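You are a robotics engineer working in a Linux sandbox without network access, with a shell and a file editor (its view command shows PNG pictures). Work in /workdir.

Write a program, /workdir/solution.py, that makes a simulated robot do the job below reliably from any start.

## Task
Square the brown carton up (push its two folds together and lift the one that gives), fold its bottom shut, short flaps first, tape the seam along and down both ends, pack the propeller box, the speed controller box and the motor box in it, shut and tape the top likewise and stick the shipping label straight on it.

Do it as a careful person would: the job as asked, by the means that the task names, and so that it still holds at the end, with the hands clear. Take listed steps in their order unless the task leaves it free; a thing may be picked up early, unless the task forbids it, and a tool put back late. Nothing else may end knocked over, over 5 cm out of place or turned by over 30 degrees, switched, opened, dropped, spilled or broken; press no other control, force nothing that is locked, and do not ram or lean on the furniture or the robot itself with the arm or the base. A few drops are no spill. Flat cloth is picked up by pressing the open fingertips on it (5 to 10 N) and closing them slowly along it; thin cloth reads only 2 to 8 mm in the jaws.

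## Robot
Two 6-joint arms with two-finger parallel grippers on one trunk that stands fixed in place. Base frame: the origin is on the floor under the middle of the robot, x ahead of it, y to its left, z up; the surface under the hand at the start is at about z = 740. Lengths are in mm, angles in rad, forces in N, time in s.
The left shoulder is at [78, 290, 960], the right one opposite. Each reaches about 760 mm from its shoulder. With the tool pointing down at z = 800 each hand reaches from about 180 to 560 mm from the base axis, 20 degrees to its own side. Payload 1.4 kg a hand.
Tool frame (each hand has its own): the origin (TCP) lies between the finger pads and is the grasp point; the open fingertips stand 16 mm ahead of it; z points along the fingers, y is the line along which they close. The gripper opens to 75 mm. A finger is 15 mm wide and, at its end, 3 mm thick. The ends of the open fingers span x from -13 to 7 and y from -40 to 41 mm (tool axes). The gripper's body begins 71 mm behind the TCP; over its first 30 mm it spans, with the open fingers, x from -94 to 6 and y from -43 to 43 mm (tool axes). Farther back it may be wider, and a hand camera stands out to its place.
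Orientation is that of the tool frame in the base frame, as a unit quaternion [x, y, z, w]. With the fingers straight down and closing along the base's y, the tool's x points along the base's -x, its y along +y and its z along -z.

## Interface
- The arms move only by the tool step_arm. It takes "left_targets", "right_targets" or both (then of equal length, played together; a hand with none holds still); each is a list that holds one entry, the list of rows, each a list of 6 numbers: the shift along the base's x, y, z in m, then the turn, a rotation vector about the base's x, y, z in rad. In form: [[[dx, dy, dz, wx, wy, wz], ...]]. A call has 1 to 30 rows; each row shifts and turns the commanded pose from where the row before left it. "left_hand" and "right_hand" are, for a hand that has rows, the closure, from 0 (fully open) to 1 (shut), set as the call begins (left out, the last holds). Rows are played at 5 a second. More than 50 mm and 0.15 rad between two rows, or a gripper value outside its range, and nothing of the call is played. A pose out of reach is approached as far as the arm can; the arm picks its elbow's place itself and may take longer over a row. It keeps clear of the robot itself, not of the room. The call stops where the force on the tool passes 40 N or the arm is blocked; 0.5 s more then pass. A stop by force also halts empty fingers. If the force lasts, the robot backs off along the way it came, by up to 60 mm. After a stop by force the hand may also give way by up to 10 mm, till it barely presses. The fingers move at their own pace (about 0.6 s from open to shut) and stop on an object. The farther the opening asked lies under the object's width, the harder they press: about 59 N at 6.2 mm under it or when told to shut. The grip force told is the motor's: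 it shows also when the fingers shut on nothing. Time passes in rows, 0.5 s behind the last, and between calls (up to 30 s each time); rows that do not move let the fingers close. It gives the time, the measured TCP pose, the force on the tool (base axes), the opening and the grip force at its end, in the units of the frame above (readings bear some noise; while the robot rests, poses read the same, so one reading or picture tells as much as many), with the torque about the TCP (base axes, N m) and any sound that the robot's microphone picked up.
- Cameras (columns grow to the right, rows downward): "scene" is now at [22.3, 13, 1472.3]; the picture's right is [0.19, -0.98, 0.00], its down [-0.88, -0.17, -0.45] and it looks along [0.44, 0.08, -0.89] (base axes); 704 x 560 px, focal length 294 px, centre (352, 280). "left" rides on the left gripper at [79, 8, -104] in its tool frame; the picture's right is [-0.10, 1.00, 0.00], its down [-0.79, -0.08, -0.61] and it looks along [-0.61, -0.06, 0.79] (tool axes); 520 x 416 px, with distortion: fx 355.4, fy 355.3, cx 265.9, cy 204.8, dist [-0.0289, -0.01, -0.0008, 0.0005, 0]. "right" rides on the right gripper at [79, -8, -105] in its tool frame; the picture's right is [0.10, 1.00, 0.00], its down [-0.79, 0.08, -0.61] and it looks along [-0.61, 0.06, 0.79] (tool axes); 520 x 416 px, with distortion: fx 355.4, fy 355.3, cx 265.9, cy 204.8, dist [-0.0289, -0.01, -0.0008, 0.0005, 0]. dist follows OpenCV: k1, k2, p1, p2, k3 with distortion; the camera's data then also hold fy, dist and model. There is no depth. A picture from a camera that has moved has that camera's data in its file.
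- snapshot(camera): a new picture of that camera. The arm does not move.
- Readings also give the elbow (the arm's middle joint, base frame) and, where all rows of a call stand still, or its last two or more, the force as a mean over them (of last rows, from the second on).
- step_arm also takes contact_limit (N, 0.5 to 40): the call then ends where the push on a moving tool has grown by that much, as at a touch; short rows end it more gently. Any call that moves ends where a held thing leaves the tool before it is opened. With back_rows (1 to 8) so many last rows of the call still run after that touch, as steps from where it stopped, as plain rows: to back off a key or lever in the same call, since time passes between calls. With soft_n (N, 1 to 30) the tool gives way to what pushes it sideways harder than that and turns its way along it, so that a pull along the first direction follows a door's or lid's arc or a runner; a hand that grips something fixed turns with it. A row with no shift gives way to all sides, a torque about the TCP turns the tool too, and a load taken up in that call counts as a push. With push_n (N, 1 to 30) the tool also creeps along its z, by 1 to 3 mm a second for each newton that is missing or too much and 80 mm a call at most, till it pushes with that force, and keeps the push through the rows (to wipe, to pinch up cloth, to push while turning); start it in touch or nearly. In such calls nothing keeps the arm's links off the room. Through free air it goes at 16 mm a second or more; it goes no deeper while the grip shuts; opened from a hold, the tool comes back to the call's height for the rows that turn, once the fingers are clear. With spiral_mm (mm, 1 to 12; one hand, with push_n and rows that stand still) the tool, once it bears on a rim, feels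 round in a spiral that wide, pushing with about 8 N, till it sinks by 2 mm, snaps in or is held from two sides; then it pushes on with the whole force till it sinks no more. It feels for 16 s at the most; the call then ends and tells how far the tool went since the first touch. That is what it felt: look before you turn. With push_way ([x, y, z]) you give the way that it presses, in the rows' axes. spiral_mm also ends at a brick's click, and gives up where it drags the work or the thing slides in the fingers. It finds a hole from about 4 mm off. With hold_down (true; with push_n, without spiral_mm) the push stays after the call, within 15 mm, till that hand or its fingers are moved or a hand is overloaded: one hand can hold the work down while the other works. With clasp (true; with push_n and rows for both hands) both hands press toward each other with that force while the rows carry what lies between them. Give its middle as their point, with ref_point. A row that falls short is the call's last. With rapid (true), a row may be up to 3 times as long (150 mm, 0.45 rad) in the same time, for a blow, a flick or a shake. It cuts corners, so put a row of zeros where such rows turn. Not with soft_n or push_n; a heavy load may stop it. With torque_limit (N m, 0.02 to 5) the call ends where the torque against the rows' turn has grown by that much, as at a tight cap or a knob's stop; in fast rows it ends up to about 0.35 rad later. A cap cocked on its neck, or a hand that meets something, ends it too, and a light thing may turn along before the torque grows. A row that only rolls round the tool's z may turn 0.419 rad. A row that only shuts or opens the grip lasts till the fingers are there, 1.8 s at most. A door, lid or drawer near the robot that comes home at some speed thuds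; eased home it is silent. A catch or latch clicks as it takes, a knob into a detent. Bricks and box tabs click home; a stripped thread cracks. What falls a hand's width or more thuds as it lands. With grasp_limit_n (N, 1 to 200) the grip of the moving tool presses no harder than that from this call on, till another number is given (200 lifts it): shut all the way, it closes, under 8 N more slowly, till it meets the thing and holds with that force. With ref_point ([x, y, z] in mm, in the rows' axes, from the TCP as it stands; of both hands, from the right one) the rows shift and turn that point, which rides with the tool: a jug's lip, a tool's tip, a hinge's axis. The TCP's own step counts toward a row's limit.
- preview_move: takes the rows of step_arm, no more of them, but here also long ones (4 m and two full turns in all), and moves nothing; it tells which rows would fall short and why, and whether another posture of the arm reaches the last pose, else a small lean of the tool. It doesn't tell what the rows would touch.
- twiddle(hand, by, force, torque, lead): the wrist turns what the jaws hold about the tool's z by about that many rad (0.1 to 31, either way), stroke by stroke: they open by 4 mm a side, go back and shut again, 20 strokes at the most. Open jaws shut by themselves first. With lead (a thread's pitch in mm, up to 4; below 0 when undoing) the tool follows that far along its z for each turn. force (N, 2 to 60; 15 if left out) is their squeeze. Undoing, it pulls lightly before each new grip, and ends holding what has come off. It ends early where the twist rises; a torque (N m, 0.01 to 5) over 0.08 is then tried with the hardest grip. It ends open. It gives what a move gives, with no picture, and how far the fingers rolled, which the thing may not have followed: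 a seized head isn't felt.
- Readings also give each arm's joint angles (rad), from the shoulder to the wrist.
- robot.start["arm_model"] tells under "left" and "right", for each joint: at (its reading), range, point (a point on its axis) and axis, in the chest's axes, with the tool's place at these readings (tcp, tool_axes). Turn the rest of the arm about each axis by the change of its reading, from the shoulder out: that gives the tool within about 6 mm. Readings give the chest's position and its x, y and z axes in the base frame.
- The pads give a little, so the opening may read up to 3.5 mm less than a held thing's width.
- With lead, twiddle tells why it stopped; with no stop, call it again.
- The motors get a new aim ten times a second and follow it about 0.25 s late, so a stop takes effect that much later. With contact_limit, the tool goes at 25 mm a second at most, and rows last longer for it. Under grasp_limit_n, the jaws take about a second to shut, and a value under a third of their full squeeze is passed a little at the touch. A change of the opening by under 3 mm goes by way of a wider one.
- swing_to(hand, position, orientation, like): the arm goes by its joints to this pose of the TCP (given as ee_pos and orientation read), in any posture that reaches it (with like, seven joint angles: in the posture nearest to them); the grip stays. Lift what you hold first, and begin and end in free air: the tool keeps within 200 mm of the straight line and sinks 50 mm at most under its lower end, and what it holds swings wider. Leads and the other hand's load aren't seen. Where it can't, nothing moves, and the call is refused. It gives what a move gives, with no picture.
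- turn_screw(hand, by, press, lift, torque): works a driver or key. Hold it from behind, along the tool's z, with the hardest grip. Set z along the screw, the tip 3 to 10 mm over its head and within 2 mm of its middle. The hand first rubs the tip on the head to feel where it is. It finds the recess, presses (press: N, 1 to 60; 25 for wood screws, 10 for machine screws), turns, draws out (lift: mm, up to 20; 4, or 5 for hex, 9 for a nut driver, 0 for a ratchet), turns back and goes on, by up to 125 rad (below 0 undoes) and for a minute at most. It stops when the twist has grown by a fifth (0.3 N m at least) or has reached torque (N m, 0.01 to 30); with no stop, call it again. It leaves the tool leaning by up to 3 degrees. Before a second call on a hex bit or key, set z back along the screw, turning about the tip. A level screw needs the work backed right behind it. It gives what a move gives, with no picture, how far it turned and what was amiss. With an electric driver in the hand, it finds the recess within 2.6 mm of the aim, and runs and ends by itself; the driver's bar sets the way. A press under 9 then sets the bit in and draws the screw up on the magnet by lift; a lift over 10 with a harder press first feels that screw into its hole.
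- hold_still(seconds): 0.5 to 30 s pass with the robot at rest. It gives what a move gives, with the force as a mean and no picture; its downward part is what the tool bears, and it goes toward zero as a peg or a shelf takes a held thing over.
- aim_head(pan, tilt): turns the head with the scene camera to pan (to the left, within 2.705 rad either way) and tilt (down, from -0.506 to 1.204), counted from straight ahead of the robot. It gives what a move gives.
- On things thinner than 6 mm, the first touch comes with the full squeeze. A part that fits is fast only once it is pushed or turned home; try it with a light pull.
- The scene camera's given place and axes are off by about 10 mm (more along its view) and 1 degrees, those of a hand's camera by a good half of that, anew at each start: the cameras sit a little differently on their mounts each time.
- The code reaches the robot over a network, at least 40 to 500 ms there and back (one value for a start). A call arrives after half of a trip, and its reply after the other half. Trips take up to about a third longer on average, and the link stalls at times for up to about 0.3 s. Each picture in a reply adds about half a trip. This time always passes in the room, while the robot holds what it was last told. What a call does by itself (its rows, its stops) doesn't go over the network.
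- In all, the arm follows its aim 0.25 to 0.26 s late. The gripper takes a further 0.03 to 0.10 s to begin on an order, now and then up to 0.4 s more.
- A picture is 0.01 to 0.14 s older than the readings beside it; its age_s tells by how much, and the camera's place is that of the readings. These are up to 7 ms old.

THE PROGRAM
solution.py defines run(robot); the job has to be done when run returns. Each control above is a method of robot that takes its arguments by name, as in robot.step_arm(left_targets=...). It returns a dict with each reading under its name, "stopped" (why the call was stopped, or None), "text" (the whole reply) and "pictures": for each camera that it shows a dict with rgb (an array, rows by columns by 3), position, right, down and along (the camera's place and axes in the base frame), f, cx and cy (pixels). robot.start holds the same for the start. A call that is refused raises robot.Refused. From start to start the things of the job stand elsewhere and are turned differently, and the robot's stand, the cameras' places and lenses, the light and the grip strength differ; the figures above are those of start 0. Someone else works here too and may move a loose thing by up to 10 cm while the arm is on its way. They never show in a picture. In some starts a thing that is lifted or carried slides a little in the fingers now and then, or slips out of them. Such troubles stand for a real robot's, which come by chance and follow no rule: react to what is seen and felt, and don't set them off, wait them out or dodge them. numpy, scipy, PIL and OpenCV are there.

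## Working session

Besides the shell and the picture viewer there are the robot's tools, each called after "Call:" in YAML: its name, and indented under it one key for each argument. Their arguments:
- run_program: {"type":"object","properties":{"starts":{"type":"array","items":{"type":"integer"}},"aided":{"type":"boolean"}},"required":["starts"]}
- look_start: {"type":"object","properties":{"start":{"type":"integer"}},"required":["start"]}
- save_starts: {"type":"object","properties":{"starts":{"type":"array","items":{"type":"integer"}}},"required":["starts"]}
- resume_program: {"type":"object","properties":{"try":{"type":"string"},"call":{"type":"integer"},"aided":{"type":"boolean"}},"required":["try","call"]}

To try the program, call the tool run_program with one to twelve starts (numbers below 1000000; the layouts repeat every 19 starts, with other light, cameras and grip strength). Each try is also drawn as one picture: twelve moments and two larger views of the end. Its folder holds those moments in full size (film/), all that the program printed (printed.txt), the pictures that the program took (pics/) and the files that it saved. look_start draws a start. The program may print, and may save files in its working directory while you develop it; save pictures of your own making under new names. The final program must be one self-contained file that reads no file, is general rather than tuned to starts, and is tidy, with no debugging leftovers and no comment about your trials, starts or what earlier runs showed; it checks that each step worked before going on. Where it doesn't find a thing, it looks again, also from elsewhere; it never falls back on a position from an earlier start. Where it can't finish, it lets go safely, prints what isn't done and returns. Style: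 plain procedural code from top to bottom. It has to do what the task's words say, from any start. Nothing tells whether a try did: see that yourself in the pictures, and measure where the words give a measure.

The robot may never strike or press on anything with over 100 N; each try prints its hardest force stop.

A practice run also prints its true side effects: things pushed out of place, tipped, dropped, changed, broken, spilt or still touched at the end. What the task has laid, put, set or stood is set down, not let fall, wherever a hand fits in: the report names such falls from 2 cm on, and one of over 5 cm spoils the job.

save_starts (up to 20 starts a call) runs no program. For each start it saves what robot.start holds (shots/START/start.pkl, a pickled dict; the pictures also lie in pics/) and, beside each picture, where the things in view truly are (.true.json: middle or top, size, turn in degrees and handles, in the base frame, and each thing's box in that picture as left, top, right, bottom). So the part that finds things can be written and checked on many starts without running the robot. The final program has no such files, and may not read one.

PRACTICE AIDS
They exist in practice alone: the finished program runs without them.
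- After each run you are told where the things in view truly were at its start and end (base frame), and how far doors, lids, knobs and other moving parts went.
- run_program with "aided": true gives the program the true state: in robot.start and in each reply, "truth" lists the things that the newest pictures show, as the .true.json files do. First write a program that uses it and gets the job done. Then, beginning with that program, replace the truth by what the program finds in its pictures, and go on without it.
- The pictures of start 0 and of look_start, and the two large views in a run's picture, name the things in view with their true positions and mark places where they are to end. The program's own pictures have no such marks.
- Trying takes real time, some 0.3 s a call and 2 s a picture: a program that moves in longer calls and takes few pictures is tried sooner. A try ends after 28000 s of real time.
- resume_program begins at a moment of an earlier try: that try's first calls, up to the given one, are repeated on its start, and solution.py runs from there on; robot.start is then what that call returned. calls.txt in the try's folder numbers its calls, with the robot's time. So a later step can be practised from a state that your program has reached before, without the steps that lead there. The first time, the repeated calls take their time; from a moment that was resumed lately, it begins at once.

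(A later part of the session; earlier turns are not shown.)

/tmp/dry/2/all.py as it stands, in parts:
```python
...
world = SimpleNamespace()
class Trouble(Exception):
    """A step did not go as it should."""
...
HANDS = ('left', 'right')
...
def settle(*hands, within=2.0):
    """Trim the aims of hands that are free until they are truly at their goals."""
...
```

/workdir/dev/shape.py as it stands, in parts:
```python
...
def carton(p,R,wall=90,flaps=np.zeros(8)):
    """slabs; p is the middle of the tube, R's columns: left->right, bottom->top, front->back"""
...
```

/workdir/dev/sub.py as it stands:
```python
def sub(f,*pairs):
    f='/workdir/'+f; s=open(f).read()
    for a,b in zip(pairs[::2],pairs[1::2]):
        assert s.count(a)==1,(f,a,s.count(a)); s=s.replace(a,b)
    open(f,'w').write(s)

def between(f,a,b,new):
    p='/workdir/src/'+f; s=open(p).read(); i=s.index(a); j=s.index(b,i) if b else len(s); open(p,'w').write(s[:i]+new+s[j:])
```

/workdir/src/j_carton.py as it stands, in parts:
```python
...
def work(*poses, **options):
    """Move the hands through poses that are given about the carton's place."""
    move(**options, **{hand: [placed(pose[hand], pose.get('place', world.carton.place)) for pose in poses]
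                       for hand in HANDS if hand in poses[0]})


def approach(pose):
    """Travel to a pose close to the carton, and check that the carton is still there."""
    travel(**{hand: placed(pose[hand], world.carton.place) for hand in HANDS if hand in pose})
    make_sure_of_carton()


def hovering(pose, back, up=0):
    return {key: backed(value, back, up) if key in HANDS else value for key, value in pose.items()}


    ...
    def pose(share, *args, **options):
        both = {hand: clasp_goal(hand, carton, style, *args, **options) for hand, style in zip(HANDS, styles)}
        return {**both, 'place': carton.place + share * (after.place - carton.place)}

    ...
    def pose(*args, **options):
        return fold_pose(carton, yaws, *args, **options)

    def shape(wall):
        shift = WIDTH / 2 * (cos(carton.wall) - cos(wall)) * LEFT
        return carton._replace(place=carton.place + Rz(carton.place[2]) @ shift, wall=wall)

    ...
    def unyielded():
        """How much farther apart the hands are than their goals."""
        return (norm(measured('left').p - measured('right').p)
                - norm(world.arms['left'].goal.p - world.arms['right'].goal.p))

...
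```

```bash
cd /workdir; cat src/e_vision.py; cat dev/overlay.py dev/x2.py; cat dev/at.py dev/sq.sh dev/s3.sh dev/f.sh
```

```text
# ------------------------------------------------------------------ seeing

# The ranges of hue, saturation and brightness; the table's brightness is 1.
COLOURS = {'card': ((25, 45), (.2, .85), (.08, 2)), 'tape': ((22, 38), (.54, 1), (.15, 2)),
           'red': ((-14, 11), (.33, 1), (.15, 2)), 'orange': ((11, 26), (.28, 1), (.2, 2)),
           'green': ((120, 170), (.22, 1), (.12, 2)), 'blue': ((198, 235), (.28, 1), (.27, 2)),
           'slate': ((180, 260), (.06, .36), (.08, .6)), 'dark': ((-60, 300), (0, .4), (0, .4)),
           'light': ((-60, 300), (0, .16), (.45, 3)), 'drawn': ((20, 48), (.11, .85), (.08, 2))}
HEAD_ERRORS = np.r_[8, 8, 12, [DEG] * 3]


def place_view(view, errors):
    """Give a view its camera's true position and axes, from the errors of its arm or head."""
    if view.camera == 'scene':
        view.p, view.R = view.read_p + errors[:3], view.read_R @ rotmat(errors[3:])
    else:
        p, R = true_pose(view.camera, view.q, view.load, errors)
        mount_p, mount_R = world.arms[view.camera].mount
        view.p, view.R = p + R @ (mount_p + errors[12:15]), R @ rotmat(errors[15:18]) @ mount_R
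    return view


def project(view, points):
    local = (points - view.p) @ view.R
    xy = local[..., :2] / np.maximum(local[..., 2:], 20)
    k1, k2, p1, p2 = view.dist
    r2 = np.minimum((xy ** 2).sum(-1, keepdims=True), 2)
    near = np.clip(xy, -1.5, 1.5)
    skew = 2 * near * (near @ [[p2], [p1]]) + r2 * [p2, p1]
    return (xy * (1 + k1 * r2 + k2 * r2 ** 2) + skew) * view.f + view.centre


def on_plane(view, pixel, z):
    """Where the ray through a pixel meets a height, lens distortion aside."""
    ray = view.R @ np.r_[(pixel - view.centre) / view.f, 1]
    return view.p + ray * (z - view.p[2]) / min(ray[2], -0.05)


def paint(mask, corners, value=1):
    hull = cv2.convexHull((16 * corners).astype(np.int32))
    cv2.fillConvexPoly(mask, hull, value, shift=4)


def silhouette(view, solids):
    mask = np.zeros(view.rgb.shape[:2], np.uint8)
    for solid in solids:
        paint(mask, project(view, solid))
    return mask > 0


def prepare(view):
    """Balance a view's colours on the grey table and mark what the robot and the glare of its lamp hide."""
    pixels = view.rgb[::4, ::4].reshape(-1, 3).astype(float)
    grey = pixels[np.ptp(pixels, axis=1) <= 0.2 * pixels.max(1)]
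    white = np.median(grey[grey.sum(1) >= np.percentile(grey.sum(1), 65)], 0)
    view.image = (view.rgb / white).astype(np.float32)
    view.hsv = cv2.cvtColor(cv2.GaussianBlur(view.image, (0, 0), 0.6), cv2.COLOR_RGB2HSV)
    view.hsv[..., 0] = (view.hsv[..., 0] + 60) % 360 - 60
    hidden = silhouette(view, FIXTURES[:1] + 8 * AHEAD if view.camera == 'scene' else []).astype(np.uint8)
    for hand, spheres in view.arms.items():
        for sphere in spheres[:17] if hand == view.camera else spheres:
            if (sphere[:3] - view.p) @ view.R[:, 2] > sphere[3] + 25:
                across = np.linalg.svd((sphere[:3] - view.p)[None])[2][1:]
                paint(hidden, project(view, sphere[:3] + disc(ZERO, sphere[3], [0])[:, :2] @ across))
    view.hidden = hidden > 0
    view.glare = silhouette(view, [] if view.camera == 'scene' else [disc(view.p, 25, [view.p[2] - 100])])
    return view


def take(camera):
    picture = world.robot.snapshot(camera=camera)['pictures'][camera]
    view = SimpleNamespace(
        camera=camera, rgb=picture['rgb'], read_p=np.array(picture['position'], float),
        read_R=np.array([picture[key] for key in ('right', 'down', 'along')], float).T,
        f=np.array([picture['f'], picture.get('fy', picture['f'])]),
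        centre=np.array([picture['cx'], picture['cy']]), dist=picture.get('dist', np.zeros(4))[:4],
        arms={hand: spheres_now(hand) for hand in HANDS})
    if camera == 'scene':
        return prepare(place_view(view, world.head_errors))
    arm = world.arms[camera]
    R = view.read_R @ arm.mount[1].T
    view.q = inverse_chain(camera, view.read_p - R @ arm.mount[0], R)[0] - BACKLASH * arm.drift
    view.load = joint_load(camera, view.q, arm.goal)
    return prepare(place_view(view, arm.errors))


def shows(view, colour):
    low, high = np.array(COLOURS[colour]).T
    return ((view.hsv >= low) & (view.hsv <= high)).all(-1)


def evidence(view, colour, alike=(), covers=()):
    """For each pixel 1 where it has the colour, -1 where it has not, and 0 where there is doubt."""
    found = shows(view, colour)
    doubt = np.where(found, silhouette(view, alike),
                     view.hidden | view.glare | shows(view, 'dark') | silhouette(view, covers))
    if colour == 'slate':
        doubt |= view.hidden
    return np.where(doubt, 0, np.where(found, 1, -1)).astype(np.float32)


def blobs(view, marks, z, count=3):
    """The middles of the largest patches of evidence, as places at a height."""
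    mask = cv2.morphologyEx((marks > 0).astype(np.uint8), cv2.MORPH_OPEN, np.ones((2, 2)))
    _, _, stats, middles = cv2.connectedComponentsWithStats(mask)
    order = 1 + np.argsort(-stats[1:, 4])
    places = [(on_plane(view, middles[i], z), on_plane(view, middles[i], TABLE + 60))
              for i in order if stats[i, 4] > 20]
    return [p[:2] for p, low in places if 150 < low[0] < 950 and -950 < low[1] < 520][:count]


def scorer(view, marks, around, reach, size=220):
    """A function that sums the evidence under solids, less their holes, near some points."""
    uv = project(view, (around.reshape(-1, 1, 3) + reach * (2 * CUBE - 1) * [1, 1, 0]).reshape(-1, 3))
    low, high = np.maximum(uv.min(0), 0), np.minimum(uv.max(0), marks.shape[::-1])
    scale = size / max(*(high - low), 10)
    patch = cv2.warpAffine(cv2.GaussianBlur(marks, (0, 0), 0.8), scale * np.c_[np.eye(2), -low], (size, size))

    def score(solids, holes=()):
        mask = np.zeros((size, size), np.uint8)
        for value, parts in ((1, solids), (0, holes)):
            for part in parts:
                paint(mask, (project(view, part) - low) * scale, value)
        return float(cv2.mean(patch, mask)[0] * cv2.countNonZero(mask)) / scale ** 2
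    return score


def climb(score, x, steps, halvings=5):
    """The nearest peak of a score, by a pattern search."""
    x, steps = np.array(x, float), np.diag(np.array(steps, float))
    best = score(x)
    for _ in range(halvings):
        for _ in range(12):
            before = best
            for step in np.vstack([steps, -steps]):
                value = score(x + step)
                if value > best:
                    best, x = value, x + step
            if best == before:
                break
        steps /= 2
    return x, best


def outline(view, solids, spacing):
    """Points along the silhouette of boxes: their box, its corners' weights and outward normals."""
    index, weights, normals = [], [], []
    corners = project(view, solids)
    for i, uv in enumerate(corners):
        hull = cv2.convexHull(uv.astype(np.float32), returnPoints=False)[:, 0]
        for a, b in zip(hull, np.roll(hull, 1)):
            run = uv[b] - uv[a]
            count = int(min(norm(run), 700) / spacing)
            t = (np.arange(count)[:, None] + 0.5) / max(count, 1)
            index += [i] * count
            weights += list((1 - t) * np.eye(8)[a] + t * np.eye(8)[b])
            normals += [unit(run[::-1] * [-1, 1])] * count
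    index, weights, normals = np.array(index, int), np.reshape(weights, (-1, 8)), np.reshape(normals, (-1, 2))
    uv = project(view, (weights[:, None] @ solids[index])[:, 0])
    covered = silhouette(view, solids)
    keep = ((uv > 6) & (uv < np.array(covered.shape[::-1]) - 7)).all(1)
    for distance in (2, 3.5, 6):
        x, y = np.round((uv + distance * normals) * keep[:, None]).astype(int).T
        keep &= ~covered[y, x] & ~view.hidden[y, x]
    return index[keep], weights[keep], normals[keep], uv[keep]


def card_edges(view, solids, reach):
    """Where the card really meets a light background along the outline of the boxes."""
    index, weights, normals, uv = outline(view, solids, 4 if view.camera == 'scene' else 8)
    t = np.arange(-reach - 4, reach + 4.1, 0.5)
    at = (np.vstack([uv, [0, 0]])[:, None] + t[:, None] * np.vstack([normals, [0, 0]])[:, None]).astype(np.float32)
    layers = np.dstack([view.image[..., 2], shows(view, 'card'), shows(view, 'light')]).astype(np.float32)
    blue, card, light = np.moveaxis(cv2.blur(cv2.remap(layers, at, None, cv2.INTER_LINEAR), (3, 1))[:-1], -1, 0)
    rise = blue[:, 9:-7] - blue[:, 7:-9]
    fits = (np.maximum(card[:, :-16], card[:, 3:-13]) > 0.6) & (light[:, 14:-2] > 0.6)
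    score = rise * fits * (1 - 0.5 * np.abs(t[8:-8]) / reach)
    row, k = np.arange(len(uv)), 1 + score[:, 1:-1].argmax(1)
    a, b, c = (rise[row, k + d] for d in (-1, 0, 1))
    offset = t[8 + k] + 0.5 * np.clip(0.5 * (a - c) / np.minimum(a - 2 * b + c, -1e-6), -1, 1)
    good = score[row, k] > 0.05
    return SimpleNamespace(view=view, index=index[good], weights=weights[good], normals=normals[good],
                           uv=(uv + offset[:, None] * normals)[good], sought=len(uv))


def edge_misses(edges, solids):
    """By how many pixels the boxes' outline misses each edge point."""
    points = (edges.weights[:, None] @ solids[edges.index])[:, 0]
    return ((project(edges.view, points) - edges.uv) * edges.normals).sum(1)


def softened(misses, scale=0.7):
    """Residuals in which gross misses count for little."""
    return np.sign(misses) * scale * np.sqrt(np.log1p((misses / scale) ** 2))


def viewpoints(hand, target, distances, room):
    """Many free poses from which the hand's camera has a target in view, and their joints."""
    random = np.random.default_rng(0)
    count = 1500
    R = (Rz(random.uniform(-180, 180, count)) @ Ry(-75 * random.uniform(0, 1, count))
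         @ Rz(random.uniform(-180, 180, count)) @ DOWN)
    sight = R @ unit(np.array([-0.42, 0, 0.9]))
    p = target - sight * random.uniform(*distances, (count, 1)) - R @ world.arms[hand].mount[0]
    q, margin = inverse_chain(hand, p, R)
    good = np.flatnonzero((margin > 0.2) & (sight[:, 2] < -0.55))
    spheres = arm_spheres(hand, q[good], 75)
    good = good[(clearance(spheres, np.concatenate([obstacles(), TABLE_TOP])) > room)
                & (sphere_gap(spheres, spheres_now(OTHER[hand])) > 60)]
    return [Goal(p[i], R[i], jaws=75.0) for i in good], q[good]


def spread_views(hand, target, count):
    """Poses that view a target with the arm in postures as unlike as can be, in a short tour."""
    for farthest in (400, 470, 540):
        goals, q = viewpoints(hand, target, (290, farthest), 45)
        if len(goals) > 2 * count:
            break
    if len(goals) <= count:
        return goals
    q = q * [1.5, 1.5, 1.5, 1, 1, 0.5]
    chosen = [norm(q - q.mean(0), axis=1).argmin()]
    while len(chosen) < count:
        chosen.append(norm(q[:, None] - q[chosen], axis=2).min(1).argmax())
    tour = [chosen.pop(0)]
    while chosen:
        tour.append(chosen.pop(np.abs(q[chosen] - q[tour[-1]])[:, 3:].sum(1).argmin()))
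    return [goals[i] for i in tour]


def open_tips(view, errors):
    """Where the ends of the open fingers should lie in their own camera's picture."""
    p, R = true_pose(view.camera, view.q, view.load, errors)
    return project(view, p + grid([3.45], (39.65, -39.65), [16]) @ R.T)


def seen_tips(views):
    """Where those ends do lie: they stay dark in all of a hand's pictures."""
    bright = np.percentile([view.image.max(2) for view in views], 75, axis=0).astype(np.float32)
    tips = []
    for middle in open_tips(views[0], world.arms[views[0].camera].errors):
        dark = cv2.resize(cv2.getRectSubPix(bright, (121, 161), tuple(middle)), None, fx=4, fy=4) < 0.5
        labels = cv2.connectedComponents(dark.astype(np.uint8))[1]
        y, x = np.nonzero(labels == np.bincount(labels[-1], dark[-1]).argmax())
        top = y < y.min() + 20
        tips.append(middle + (np.array([x[top].mean(), y[top].mean()]) + 0.5) / 4 - [60.5, 80.5])
    return np.array(tips)


def fit_errors(views):
    """The errors of both arms and of the head with which all views show one and the same carton."""
    shape = carton_slabs(world.carton._replace(place=ZERO))
    spread = np.r_[ARM_ERRORS, ARM_ERRORS, HEAD_ERRORS, 100, 100, 100]

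    def assume(x):
        errors = dict(zip((*HANDS, 'scene', 'carton'), np.split(x * spread, (24, 48, 54))))
        for view in views:
            place_view(view, errors[view.camera])
        return errors, at_place(shape, world.carton.place + errors['carton'])

    def residuals(x):
        errors, solids = assume(x)
        misses = np.concatenate([edge_misses(found, solids) for found in edges])
        tips_off = np.ravel([open_tips(own[hand][0], errors[hand]) - tips[hand] for hand in HANDS])
        return np.r_[x, 0.4 * softened(misses, reach / 2), 1.2 * softened(tips_off, 2 * reach)]

    own = {hand: [view for view in views if view.camera == hand] for hand in HANDS}
    tips = {hand: seen_tips(own[hand]) for hand in HANDS}
    edges, x = [], np.zeros(57)
    for view in views:
        score = scorer(view, evidence(view, 'card'), assume(x)[1], 100)
        shift = climb(lambda d: score(at_place(shape, world.carton.place + d[:3]) + d[3] * UP),
                      np.zeros(4), (16, 16, 4, 8))[0]
        edges.append(card_edges(view, at_place(shape, world.carton.place + shift[:3]) + shift[3] * UP, 10))
    for reach in (8, 4, 2):
        x = least_squares(residuals, x, max_nfev=8).x
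        errors, solids = assume(x)
        edges = [card_edges(view, solids, reach + 1) for view in views]
    return errors, [np.abs(edge_misses(found, solids)) for found in edges]

# ================================================================== DEV OVERLAY
import pickle, os, traceback, time as _time, copy, sys
np.set_printoptions(precision=1, suppress=True, linewidth=200)
_out = open('out.txt', 'w')
def log(*a): _out.write(' '.join(map(str, a)) + '\n'); _out.flush()
dev = SimpleNamespace(n=0, truth={}, seen={}, log=[], views=0, dry=False)
class Recorder:
    def __init__(s, robot): s.robot = robot; s.start = robot.start; s.Refused = robot.Refused
    def __getattr__(s, name):
        def call(**kw):
            r = getattr(s.robot, name)(**kw); dev.n += 1
            if name == 'snapshot': dev.seen = {t['name']: t for t in r.get('truth', [])}; dev.truth.update(dev.seen)
            if r.get('heard'): log('      HEARD', r['heard'])
            for l in r.get('text', '').split('\n'):
                if 'out of reach' in l or 'leant' in l or l.startswith('stopped'): log('      !!', l.replace('out of reach, approached as far as the arm can', '')[:160])
            dev.log.append((dev.n, name, kw, {k: v for k, v in r.items() if k != 'pictures'}, {h: (a.sent.copy(), a.wanted.copy(), a.drift.copy(), a.trim.copy(), a.goal.cargo.name) for h, a in world.arms.items()}))
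            return r
        return call
def plain(x):
    if isinstance(x, tuple) and hasattr(x, '_fields'): return {'_t': type(x).__name__, **{k: plain(v) for k, v in x._asdict().items()}}
    if isinstance(x, SimpleNamespace): return {'_t': 'SimpleNamespace', **{k: plain(v) for k, v in vars(x).items() if k not in ('robot',)}}
    if isinstance(x, dict): return {k: plain(v) for k, v in x.items() if k not in ('pictures',)}
    if isinstance(x, list): return [plain(v) for v in x]
    if isinstance(x, tuple): return tuple(plain(v) for v in x)
    return x
def unplain(x):
    if isinstance(x, list): return [unplain(v) for v in x]
    if isinstance(x, tuple): return tuple(unplain(v) for v in x)
    if isinstance(x, dict):
        d = {k: unplain(v) for k, v in x.items() if k != '_t'}
        return globals()[x['_t']](**d) if '_t' in x else d
    return x
_take = take
def take(camera):
    v = _take(camera); os.makedirs('views', exist_ok=True); dev.views += 1; v.n = dev.n
    if not dev.dry:
        d = {k: x for k, x in vars(v).items() if k in ('camera', 'read_p', 'read_R', 'f', 'centre', 'dist', 'arms', 'q', 'load', 'p', 'R', 'n')}
        pickle.dump({'view': d, 'png': cv2.imencode('.png', v.rgb)[1], 'truth': dev.seen, 'world': plain(world)}, open('views/%04d_%s.pkl' % (dev.n, camera), 'wb'))
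    return v
def felt(h):
    a = world.arms[h]; q = readings(h); links = chain(h, q)
    t = STIFFNESS * (a.sent - q - a.trim - (FRICTION + LOAD_FRICTION * np.abs(joint_load(h, q, a.goal))) * a.drift) - outer_torques(links, a.goal._replace(force=ZERO))
    A = np.array([torques(links, links[0] + links[1] @ a.goal.point, e) for e in np.eye(3)]).T; w = 1 / np.array([.3, 1.2, 1.2, .2, .2, .2])
    return np.linalg.lstsq(A * w[:, None], t * w, rcond=None)[0]
_play = play
def play(paths, goals, rest):
    try: _play(paths, goals, rest)
    finally:
        f = sys._getframe(1)
        while f.f_code.co_name in ('move', 'run', 'travel', 'grip', '<lambda>') and f.f_back: f = f.f_back
        for h in paths:
            g, m = goals[h], measured(h)
            log('%4d %4.0f %s' % (dev.n, world.reply['time'], f.f_code.co_name[:12]), h[0], g.p.round(0), 'e', m.p - g.p, rotvec(m.R @ g.R.T) / DEG, 'F', felt(h), 'w%.0f' % opening(h))
def dump(): pickle.dump(dev.log, open('log.pkl', 'wb'))
def true_place(name):
    t = dev.truth.get({'tape gun': 'red tape gun', 'leaflet': 'carton leaflet'}.get(name, name))
    if not t: return None
    p = np.array([*t['centre'][:2], t['yaw']], float)
    if name in ('label feeder', 'leaflet'): p[2] = wrap(p[2] + 90)
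    if name == 'leaflet': p[:2] -= (Rz(p[2]) @ [96.5, 0, 0])[:2]
    return p
WALLS = ('front', 'right', 'back', 'left')
PARTS = [w + ' wall' for w in WALLS] + [w + ' ' + e + ' flap' for e in ('bottom', 'top') for w in WALLS]
def true_carton(truth, guess):
    idx, cs, wall, flaps, known = [], [], guess.wall, np.array(guess.flaps, float), np.zeros(8, bool)
    for i, n in enumerate(PARTS):
        t = truth.get('brown carton' + (' ' + n if i else ''))
        if t:
            idx.append(i); cs.append(t['centre'])
            if i > 3: flaps[i - 4] = t['now']; known[i - 4] = True
            elif i: wall = 180 - t['now'] if i == 2 else t['now']
    if len(idx) < 2: return None, known, 0
    c = guess._replace(wall=wall, flaps=flaps); s = carton_slabs(c._replace(place=np.zeros(3))).mean(1)[idx]
    r = least_squares(lambda x: (at_place(s, x) - cs).ravel(), np.array(guess.place, float))
    return c._replace(place=r.x), known, np.abs(r.fun).max()


def fmt(c): return 'T%d %s wall %.0f flaps %s' % (c.turns, np.round(c.place, 1), c.wall, np.round(c.flaps).astype(int))
def print(*a): log('PRINT', *a)
_survey = survey
def survey():
    v = _survey(); log('%4d    SEEN' % dev.n, fmt(world.carton), 'q', np.array(world.quality))
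    if dev.dry: return v
    c, known, res = true_carton(dev.truth_carton, world.carton)
    if c: log('        TRUE', fmt(c), 'known', ''.join('01'[int(k)] for k in known), 'res %.1f' % res, 'err', world.carton.place - c.place)
    return v
_take2 = take
def take(camera):
    v = _take2(camera)
    if camera == 'scene': dev.truth_carton = dev.seen
    return v
_find = find
def find(view, name, near=None, least=0.35):
    p = _find(view, name, near, least); t = true_place(name) if {'tape gun': 'red tape gun', 'leaflet': 'carton leaflet'}.get(name, name) in dev.seen else None
    if not dev.dry and (sys._getframe(1).f_code.co_name != 'survey' or p is None or (t is not None and has_moved(p, t, 90))):
        log('%4d    FIND' % dev.n, view.camera, name, p, 'q %.2f' % np.ravel(world.quality)[0], 'err', None if p is None or t is None else np.r_[(p - t)[:2], wrap(p[2] - t[2])])
    return p
def traced(name):
    f = globals()[name]
    def g(*a, **k):
        log('%4d  >> %s' % (dev.n, name), *[x.__name__ if callable(x) else x for x in a if isinstance(x, (str, int, float)) or callable(x) or (isinstance(x, np.ndarray) and x.shape == (3,))])
        r = f(*a, **k)
        if r is not None: log('      << %s' % name, r)
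        return r
    globals()[name] = g
for _n in ('arrange', 'carry', 'pick', 'put', 'relocate', 'put_aside', 'withdraw', 'hold_flaps_down'): traced(_n)
_lic = lies_in_carton
def lies_in_carton(name, view):
    r = _lic(name, view); log('      CHECK in carton', name, r, '%.4f' % world.quality); return r
_ws = white_share
def white_share(view, solid):
    r = _ws(view, solid); log('      CHECK white %.2f' % r); return r
_loc = label_on_carton
def label_on_carton(view):
    r = _loc(view); log('      CHECK label', r, [(n, t['centre'], t['yaw']) for n, t in dev.seen.items() if 'label' in n and 'feeder' not in n], world.carton.place); return r
_job_ease = job_ease
def job_ease(job, places, start=None):
    e = _job_ease(job, places, start); log('      ease max %.2f at %s, n>0.7: %d of %d' % (e.max(), places[e.argmax()], (e > .7).sum(), len(e))); return e
_print = print
class Abort(BaseException): pass
def print(*a):
    _print(*a); dev.troubles = getattr(dev, 'troubles', 0) + 1
    if dev.troubles > globals().get('MAX_TROUBLES', 5) or world.reply['time'] > 2300: raise Abort()
def checkpoint(k):
    if dev.dry: return
    world.reply = world.robot.hold_still(seconds=0.5); os.makedirs('ckpt', exist_ok=True)
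    pickle.dump({'world': plain(world), 'k': k, 'truth': dev.truth}, open('ckpt/%02d_%04d_%.1f.pkl' % (k, dev.n, world.reply['time']), 'wb'))
    log('CHECKPOINT step %d call %d' % (k, dev.n))
def restore(path, robot):
    d = pickle.load(open(path, 'rb')); vars(world).update(vars(unplain(d['world']))); world.robot = robot; dev.truth = d['truth']; dev.n = int(os.path.basename(path).split('_')[1])
    log('RESUMED', path); return d['k']
def run(robot):
    import glob
    robot = Recorder(robot); world.arms = {}; first = 0
    try:
        if dev.dry: first = restore(dev.dry, robot)
        elif robot.start['time'] > 1:
            def miss(p): r = pickle.load(open(p, 'rb'))['world']['reply']; return sum(np.abs(np.array(r[h + '_joint angles']) - robot.start[h + '_joint angles']).sum() for h in HANDS) + abs(r['time'] - robot.start['time']) / 100
            paths = [p for p in glob.glob('/workdir/runs/*/ckpt/*.pkl') if abs(float(p[:-4].split('_')[-1]) - robot.start['time']) < 3]
            first = restore(min(sorted(paths)[::-1], key=miss), robot)
        else: dev.truth = {t['name']: t for t in robot.start.get('truth', [])}; start(robot)
        for k, (name, step) in list(enumerate(STEPS))[first:]:
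            if k > first: checkpoint(k)
            if k >= STOP: break
            log('STEP', k, name, 'cpu %.0f' % _time.process_time())
            if not attempt(name, step): log('GAVE UP', name); withdraw(); break
        else: withdraw(); log('ALL DONE')
    except Abort: log('ABORTED')
    except Exception: log(traceback.format_exc())
    log('END time %.0f calls %d cpu %.0f' % (world.reply['time'], dev.n, _time.process_time()))
    if not dev.dry: dump()
"""state at a call of a run: world from the last view before it, joints from the log"""
exec(open('/workdir/dev/off.py').read()); exec(open('/workdir/dev/emap.py').read()); exec(open('/workdir/dev/ck.py').read())
_logs={}
def at(run,n):
    L=_logs.setdefault(run,None) or {e[0]:e for e in pickle.load(open('/workdir/runs/%s/log.pkl'%run,'rb'))}; _logs[run]=L
    p=[p for p in views(run) if int(os.path.basename(p)[:4])<=n][-1]; d=pickle.load(open(p,'rb')); vars(world).update(vars(unplain(d['world']))); world.reply=L[n][3]; return L[n]
def near(run,n,h,k=4,carton=None,cargo=NOTHING):
    e=at(run,n); q=readings(h); S=arm_spheres(h,q,opening(h),cargo); o=[]
    so=[(nm,solids_of(nm,p)) for nm,p in world.places.items()]+[('fix%d'%i,f[None]) for i,f in enumerate(FIXTURES)]+[('table',TABLE_TOP)]+[('slab%d'%i,s[None]) for i,s in enumerate(carton_slabs(carton or world.carton))]
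    for nm,s in so:
        g=gaps(S[4:-3],s); o.append((round(g.min()),nm,int(g.argmin())+4))
    print(run,n,h,'q',q.round(2).tolist(),'margin %.2f'%joint_margin(q),sorted(o)[:k+3],'self %.0f'%sphere_gap(S[:-20],S[-6:]))
#!/bin/bash
# squaring attempts of a run, one line per call: left and right
awk '/^STEP 2/{on=1} /^STEP 3/{on=0} on' $1 | awk '/<< arrange/{on=1} /PRINT|TRUE/{print; on=0} on && / work /' | sed 's/known.*err/err/; s/  */ /g; s/\[ /[/g; s/ \]/]/g; s/\.\([] ]\)/\1/g' | awk '/ work l /{l=$0; sub(/.* work l /,"",l); sub(/\] \[[^]]*\] F/,"] F",l); sub(/ w[0-9]*$/,"",l); sub(/^\[[^]]*\] /,"",l); next} / work r /{r=$0; sub(/.* work r /,"",r); sub(/\] \[[^]]*\] F/,"] F",r); print $1, "L", l, "R", r; next} {print}' | cut -c1-150
#!/bin/bash
# very short log: steps, carries, true state, prints
grep "^STEP\|PRINT\|TRUE\|>> carry\|>> p[iu][ct]k\? \|>> shove\|HEARD\|CHECK \|leant\|GAVE\|END\|Error\|ALL DONE" $1 | sed 's/known.*err/err/; s/  */ /g; s/\[ /[/g' | cut -c1-${2:-120}
#!/bin/bash
# f.sh out.txt from to : compact move log between two call numbers
awk -v a=$2 -v b=$3 '{ if ($1+0>0) n=$1+0; if (n>=a && n<=b) print }' $1 | grep -v "FIND\|park\|withdraw\|ease max" | cut -c1-140 | sed 's/  */ /g; s/\[ /[/g; s/ \]/]/g; s/\] \[[^]]*\] F/] F/; s/\.\([] ]\)/\1/g; s/known.*err/err/' | awk '{ if ($2+0>0 && $1+0>0) $2=""; print }'
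```

```bash
cd /workdir; ls runs | tail -20; for r in runs/053*; do echo $r; done; dev/sq.sh runs/053*51*/out.txt | head -40; echo; dev/sq.sh runs/053*45*/out.txt | head -30
```

```text
050_start8
051_start40
051_start42
051_start44
051_start45
051_start47
051_start48
051_start51
051_start54
051_start56
051_start57
052_start6
053_start42
053_start44
053_start45
053_start47
053_start48
053_start51
053_start54
053_start56
runs/053_start42
runs/053_start44
runs/053_start45
runs/053_start47
runs/053_start48
runs/053_start51
runs/053_start54
runs/053_start56
 TRUE T0 [348.5 -309.7 -1.8] wall 2 flaps [0 0 0 0 0 0 0 -1] err [2.7 -3 -0.4]
117 L e [-3.9 1.2 -2.8] F [0.1 0.5 0.2] R [344 -495 748] e [0.8 0.3 -0.3] F [-0.3 -0.3 0.4] w6
120 L e [1.1 -0.4 3.7] F [0 -2.4 -1.9] R [345 -487 748] e [-0.3 -2.1 0.1] F [0.2 3.3 -1.9] w6
121 L e [0.1 -0.7 3.2] F [-0.1 -7.3 -4.7] R [345 -487 748] e [0.4 -2.3 -0.9] F [0.2 8 -2.3] w6
122 L e [-1.3 -0.5 2] F [-0.3 -10.7 -4.1] R [345 -482 782] e [3.6 -6.9 -6.9] F [-0.4 11.7 -0] w5
123 L e [0.1 -0.5 2.7] F [-0.2 -11 -4.5] R [345 -473 805] e [4.6 -12.6 -8.4] F [-0.2 12.9 -1.3] w5
124 L e [0.3 -0.4 2.5] F [-0.3 -12.4 -4.4] R [345 -473 805] e [4.7 -12.9 -5.9] F [-0.2 14.5 -2] w5
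125 L e [-1 -0.8 2.2] F [-0.4 -13.4 -4] R [345 -473 805] e [4.9 -12 -6.4] F [-0.3 15.5 -1.9] w5
126 L e [-1.1 -0.4 1.6] F [-0.5 -14.9 -3.9] R [345 -473 805] e [4.4 -11.7 -6.4] F [-0.2 16.9 -2.1] w5
127 L e [-0.6 -1 2.1] F [-0.6 -16.2 -3.8] R [345 -473 805] e [3.8 -11.3 -7] F [-0.1 18.3 -2.3] w5
128 L e [-0.8 -1 2] F [-0.7 -17.8 -3.9] R [345 -473 805] e [4.7 -11.3 -6.9] F [-0.3 19.4 -2.3] w5
129 L e [-32.6 -69 60.3] F [-0.8 4.5 3.3] R [345 -473 805] e [-11.7 69.2 30.1] F [-1.1 -3.6 4] w6
PRINT square the carton up: a hand has slipped off its fold
 TRUE T0 [346.4 -242.3 -5.5] wall 4 flaps [0 0 0 0 0 0 0 -1] err [2.5 -4.1 -0.3]
 TRUE T0 [347 -306.1 -2.9] wall 6 flaps [0 0 0 0 0 0 0 -2] err [2.2 -3.3 -0]
153 L e [-2.5 -0.1 -2] F [0.2 0.5 0.8] R [340 -492 748] e [-1.8 -0 0.2] F [0.5 0.5 -0.7] w6
155 L e [-1.4 -2.1 3] F [0.2 -1.7 -1.4] R [340 -484 748] e [-2.5 0.6 -0.2] F [0.4 2.8 -1.5] w6
156 L e [-2.1 -2.5 3.1] F [-0.1 -6.5 -4.2] R [340 -484 748] e [-2.2 0.2 -1] F [0.6 7.7 -2.1] w6
157 L e [-2.3 -2.3 2.4] F [-0.3 -10.5 -4.1] R [340 -479 782] e [-1.9 1.6 -0.7] F [0.9 10.2 -0.6] w6
158 L e [-16.2 -28.8 19.6] F [-0.5 -0.1 0.1] R [341 -470 805] e [-5.1 36.7 11.5] F [0.2 0.8 0.3] w6
PRINT square the carton up: a hand has slipped off its fold
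 TRUE T0 [338 -293.3 -5.2] wall 5 flaps [0 0 0 0 0 0 0 -2] err [1.4 -3.2 -0.1]
169 L e [-1 2.1 -2.5] F [-0.2 0.7 1.2] R [322 -479 748] e [-1.2 0.9 0.1] F [0.2 0 -0.2] w6
171 L e [-2.5 -0.7 -1.5] F [-0.5 -0.8 -0.4] R [323 -471 748] e [-1.5 -1 -0.4] F [0.5 3.1 -1.6] w6
172 L e [-2.9 -1.3 -1.1] F [-1 -5.6 -3.1] R [323 -471 748] e [-0.9 -1.5 -0.7] F [0.8 7.9 -2.5] w6
173 L e [-22.1 -17 2.2] F [-0.7 -2.6 1.3] R [324 -465 782] e [-3.3 29.3 15.2] F [0.2 2.5 0.7] w6
174 L e [-28.6 -25.4 6.3] F [-0.4 0.3 2.3] R [324 -457 805] e [-5.5 34 11.9] F [0.4 2.6 -0.8] w6
PRINT square the carton up: a hand has slipped off its fold
 TRUE T0 [320.9 -277.5 10.3] wall 6 flaps [1 0 0 0 1 0 0 -2] err [1.6 -3.1 0.1]
 TRUE T0 [341.4 -285.2 -0.7] wall 6 flaps [1 0 0 0 1 0 0 -2] err [1.4 -3 -0.2]
199 L e [-3.1 1.7 -2.1] F [0.5 -0.7 -0.8] R [340 -471 748] e [-1.2 1 -0.1] F [0 0.1 0.1] w6
201 L e [2.3 -5.5 4.8] F [-0.7 0 0] R [340 -463 748] e [-2.5 1.1 0.1] F [0.5 2.4 -1.5] w6
202 L e [-1.9 -14.1 8.3] F [-1.4 0.2 1] R [340 -463 748] e [-4.4 11.8 1.2] F [-0.1 4 -0.4] w6
203 L e [-6.9 -30.5 22.9] F [-1 -0.2 0.7] R [340 -458 782] e [-10.6 32.5 8.3] F [0.4 2.8 0.9] w6
204 L e [-6.6 -31.7 24.6] F [-1 -0.1 0.3] R [340 -449 805] e [-9.9 28.5 5.5] F [0.2 3.9 0.2] w6
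PRINT square the carton up: a hand has slipped off its fold
 TRUE T0 [338.4 -242.4 -1.2] wall 6 flaps [0 0 0 0 0 0 0 -2] err [1.2 -4 -0.1]
 TRUE T0 [348.4 -307 -2.5] wall 8 flaps [0 0 0 0 0 0 0 -2] err [1.2 -3.1 0.2]
229 L e [-4.3 0.1 -2.7] F [0.2 1 1] R [342 -493 748] e [-1.8 1.1 -0] F [0.3 0 -0.2] w6
234 L e [-1.3 -3.7 3.7] F [0.2 -1.7 -1.6] R [343 -485 748] e [-0.9 3.3 0.1] F [0 1 -0.3] w6

 TRUE T0 [359.1 -336.1 -2.2] wall 2 flaps [0 0 0 0 0 0 0 0] err [-7.8 -0.2 -0.2]
136 L e [-0.9 1.9 -1.5] F [0.3 -0.4 -0.1] R [344 -519 748] e [0.1 -0.6 -2.2] F [0.2 0.1 -0.1] w6
140 L e [0.8 2.2 -0] F [1 -4.7 -3.1] R [344 -511 748] e [0.1 -3.7 -1.6] F [-0 3.4 -1.2] w6
141 L e [0.6 1.2 -0.1] F [0.3 -8.5 -5.1] R [344 -511 748] e [0.3 -4 -2.8] F [0 8 -1.6] w5
142 L e [0.5 0.3 0.3] F [-0.2 -11.5 -4.3] R [344 -506 782] e [-0.7 -3.9 -2.6] F [0.5 11.7 -0.9] w5
143 L e [0.5 0.3 0.4] F [-0.2 -11.4 -4.3] R [344 -497 805] e [0.1 7.9 16.3] F [0.7 11.1 -5.5] w6
144 L e [0.8 1 -0.6] F [-0.1 -9.3 -4.6] R [345 -487 822] e [0.1 10.8 15.4] F [0.4 7.7 -5.1] w6
145 L e [0.4 1.3 -1.3] F [0 -7.1 -4.5] R [346 -470 843] e [-0.8 11.1 11.1] F [0.2 5.4 -4.4] w6
146 L e [0.3 1.1 -1.2] F [0.1 -6.5 -4.5] R [347 -441 865] e [-1.4 11.8 7.4] F [-0.3 3.5 -2.8] w6
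147 L e [0.6 1.2 -1.1] F [0 -5.7 -4.4] R [348 -408 879] e [-3.9 10.3 2.5] F [0.1 2.5 -2] w6
148 L e [0.8 0.7 -0.7] F [0 -5 -4.4] R [350 -371 884] e [-4.4 7.9 -0.4] F [0.1 1.8 -1.2] w6
149 L e [0.1 0.4 -1.4] F [-0.4 -3.6 -3.5] R [352 -324 875] e [0.3 -0.4 -3.7] F [-0.5 4 -2.4] w6
150 L e [0.8 1.5 -1.4] F [0.1 -1.6 -2.3] R [352 -314 871] e [-0.5 -5.5 -4.9] F [0.4 2.6 -6.6] w6
153 L e [1.8 0.1 -1.9] F [-1.7 2.9 2.8] R [354 -267 837] e [5.3 -10.2 8.6] F [3.4 7.6 -12.5] w6
155 L e [1.8 0.1 -1.9] F [-1.7 2.9 2.8] R [349 -384 883] e [-2.1 -4.8 -9.2] F [0.1 0.1 -0.1] w6
156 L e [1.8 0.1 -1.9] F [-1.7 2.9 2.8] R [349 -396 881] e [-3 -1.6 -1.7] F [0.5 -0.2 1.3] w6
 TRUE T0 [374.9 -264.5 3.2] wall 92 flaps [0 0 0 0 0 0 0 0] err [-7.1 -0.9 -0]
```

```bash
cd /workdir; cat > /tmp/e.py <<'EOF'
exec(open('/workdir/dev/sub.py').read())
between('j_carton.py', "    flat = carton.wall < 7\n    wall = 2 if flat", "    for wall, push in ((34, 8.5)", '''    flat = carton.wall < 7
    wall = 2 if flat else carton.wall
    approach(hovering(pose(wall, out=8), 0, 25))
    work(pose(wall, out=8), step=5, rest=2)
    settle(*HANDS, within=3)
    # The leaning fingertips bear down before they push, or they would rise over the folds.
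    work(pose(wall, 0, (2.5, flat), out=8), rest=2)
    work(pose(wall, 1, (3.5, 1.5 * flat)), pose(wall, 3.5, (4.5, 2.5 * flat)), step=3, rest=3)
    work(pose(wall, 7, (5, 2 * flat)), rest=2)
    world.maybe = [shape(wall) for wall in range(15, 100, 15)]
    if wall < 22:   # the card stays straight up to a certain push, and then gives all at once
        at_first = unyielded()
        work(pose(max(wall, 9), 9, (5, 0)), pose(max(wall, 16), 11, (5, 0)), step=4)
        for push in np.arange(11, 17, 1.4):
            work(pose(26, push, (push / 2.2, 0)), step=4, rest=3)
            if unyielded() < at_first + 3:
                break
        else:
            work(pose(wall, 3, (4, 1)), step=6)
            raise Trouble('the fold does not give')
''')
EOF
python3 /tmp/e.py; sed -n '/flat = carton.wall < 7/,/work(pose(114, 1/p' src/j_carton.py; grep -n "CHECKPOINT step 2" runs/053_start{51,56,47}/out.txt; grep -n "PRINT\|STEP" runs/053_start44/out.txt | tail -12
```

```text
    flat = carton.wall < 7
    wall = 2 if flat else carton.wall
    approach(hovering(pose(wall, out=8), 0, 25))
    work(pose(wall, out=8), step=5, rest=2)
    settle(*HANDS, within=3)
    # The leaning fingertips bear down before they push, or they would rise over the folds.
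    work(pose(wall, 0, (2.5, flat), out=8), rest=2)
    work(pose(wall, 1, (3.5, 1.5 * flat)), pose(wall, 3.5, (4.5, 2.5 * flat)), step=3, rest=3)
    work(pose(wall, 7, (5, 2 * flat)), rest=2)
    world.maybe = [shape(wall) for wall in range(15, 100, 15)]
    if wall < 22:   # the card stays straight up to a certain push, and then gives all at once
        at_first = unyielded()
        work(pose(max(wall, 9), 9, (5, 0)), pose(max(wall, 16), 11, (5, 0)), step=4)
        for push in np.arange(11, 17, 1.4):
            work(pose(26, push, (push / 2.2, 0)), step=4, rest=3)
            if unyielded() < at_first + 3:
                break
        else:
            work(pose(wall, 3, (4, 1)), step=6)
            raise Trouble('the fold does not give')
    for wall, push in ((34, 8.5), (45, 6.5), (60, 6), (75, 5.5), (90, 5), (110, 5)):
        if wall > carton.wall:
            if abs(lag('left')[1] - lag('right')[1]) > 30 or abs(lag('right')[2]) > 25:
                raise Trouble('a hand has slipped off its fold')
            work(pose(wall, push, (4, 0)), step=6, rest=2)

    work(pose(114, 1, (2, 6)), step=8)
runs/053_start51/out.txt:98:CHECKPOINT step 2 call 100
runs/053_start56/out.txt:123:CHECKPOINT step 2 call 121
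runs/053_start47/out.txt:78:CHECKPOINT step 2 call 85
341:STEP 5 fold the long bottom flaps cpu 124
385:STEP 6 tape the bottom cpu 128
429:PRINT tape the bottom: a finger has missed its flap
559:STEP 7 turn it upright cpu 148
657:STEP 8 pack the boxes cpu 177
823:STEP 9 fold the short top flaps cpu 195
846:STEP 10 fold the long top flaps cpu 197
905:PRINT fold the long top flaps: stopped in row 7 (left hand): the arm was blocked; the commanded pose is now the measured one
955:PRINT fold the long top flaps: stopped in row 5 (left hand): the arm was blocked; the commanded pose is now the measured one
974:PRINT fold the long top flaps: stopped in row 5 (left hand): the arm was blocked; the commanded pose is now the measured one
994:PRINT fold the long top flaps: stopped in row 5 (left hand): the arm was blocked; the commanded pose is now the measured one
1015:PRINT fold the long top flaps: stopped in row 5 (left hand): the arm was blocked; the commanded pose is now the measured one
```

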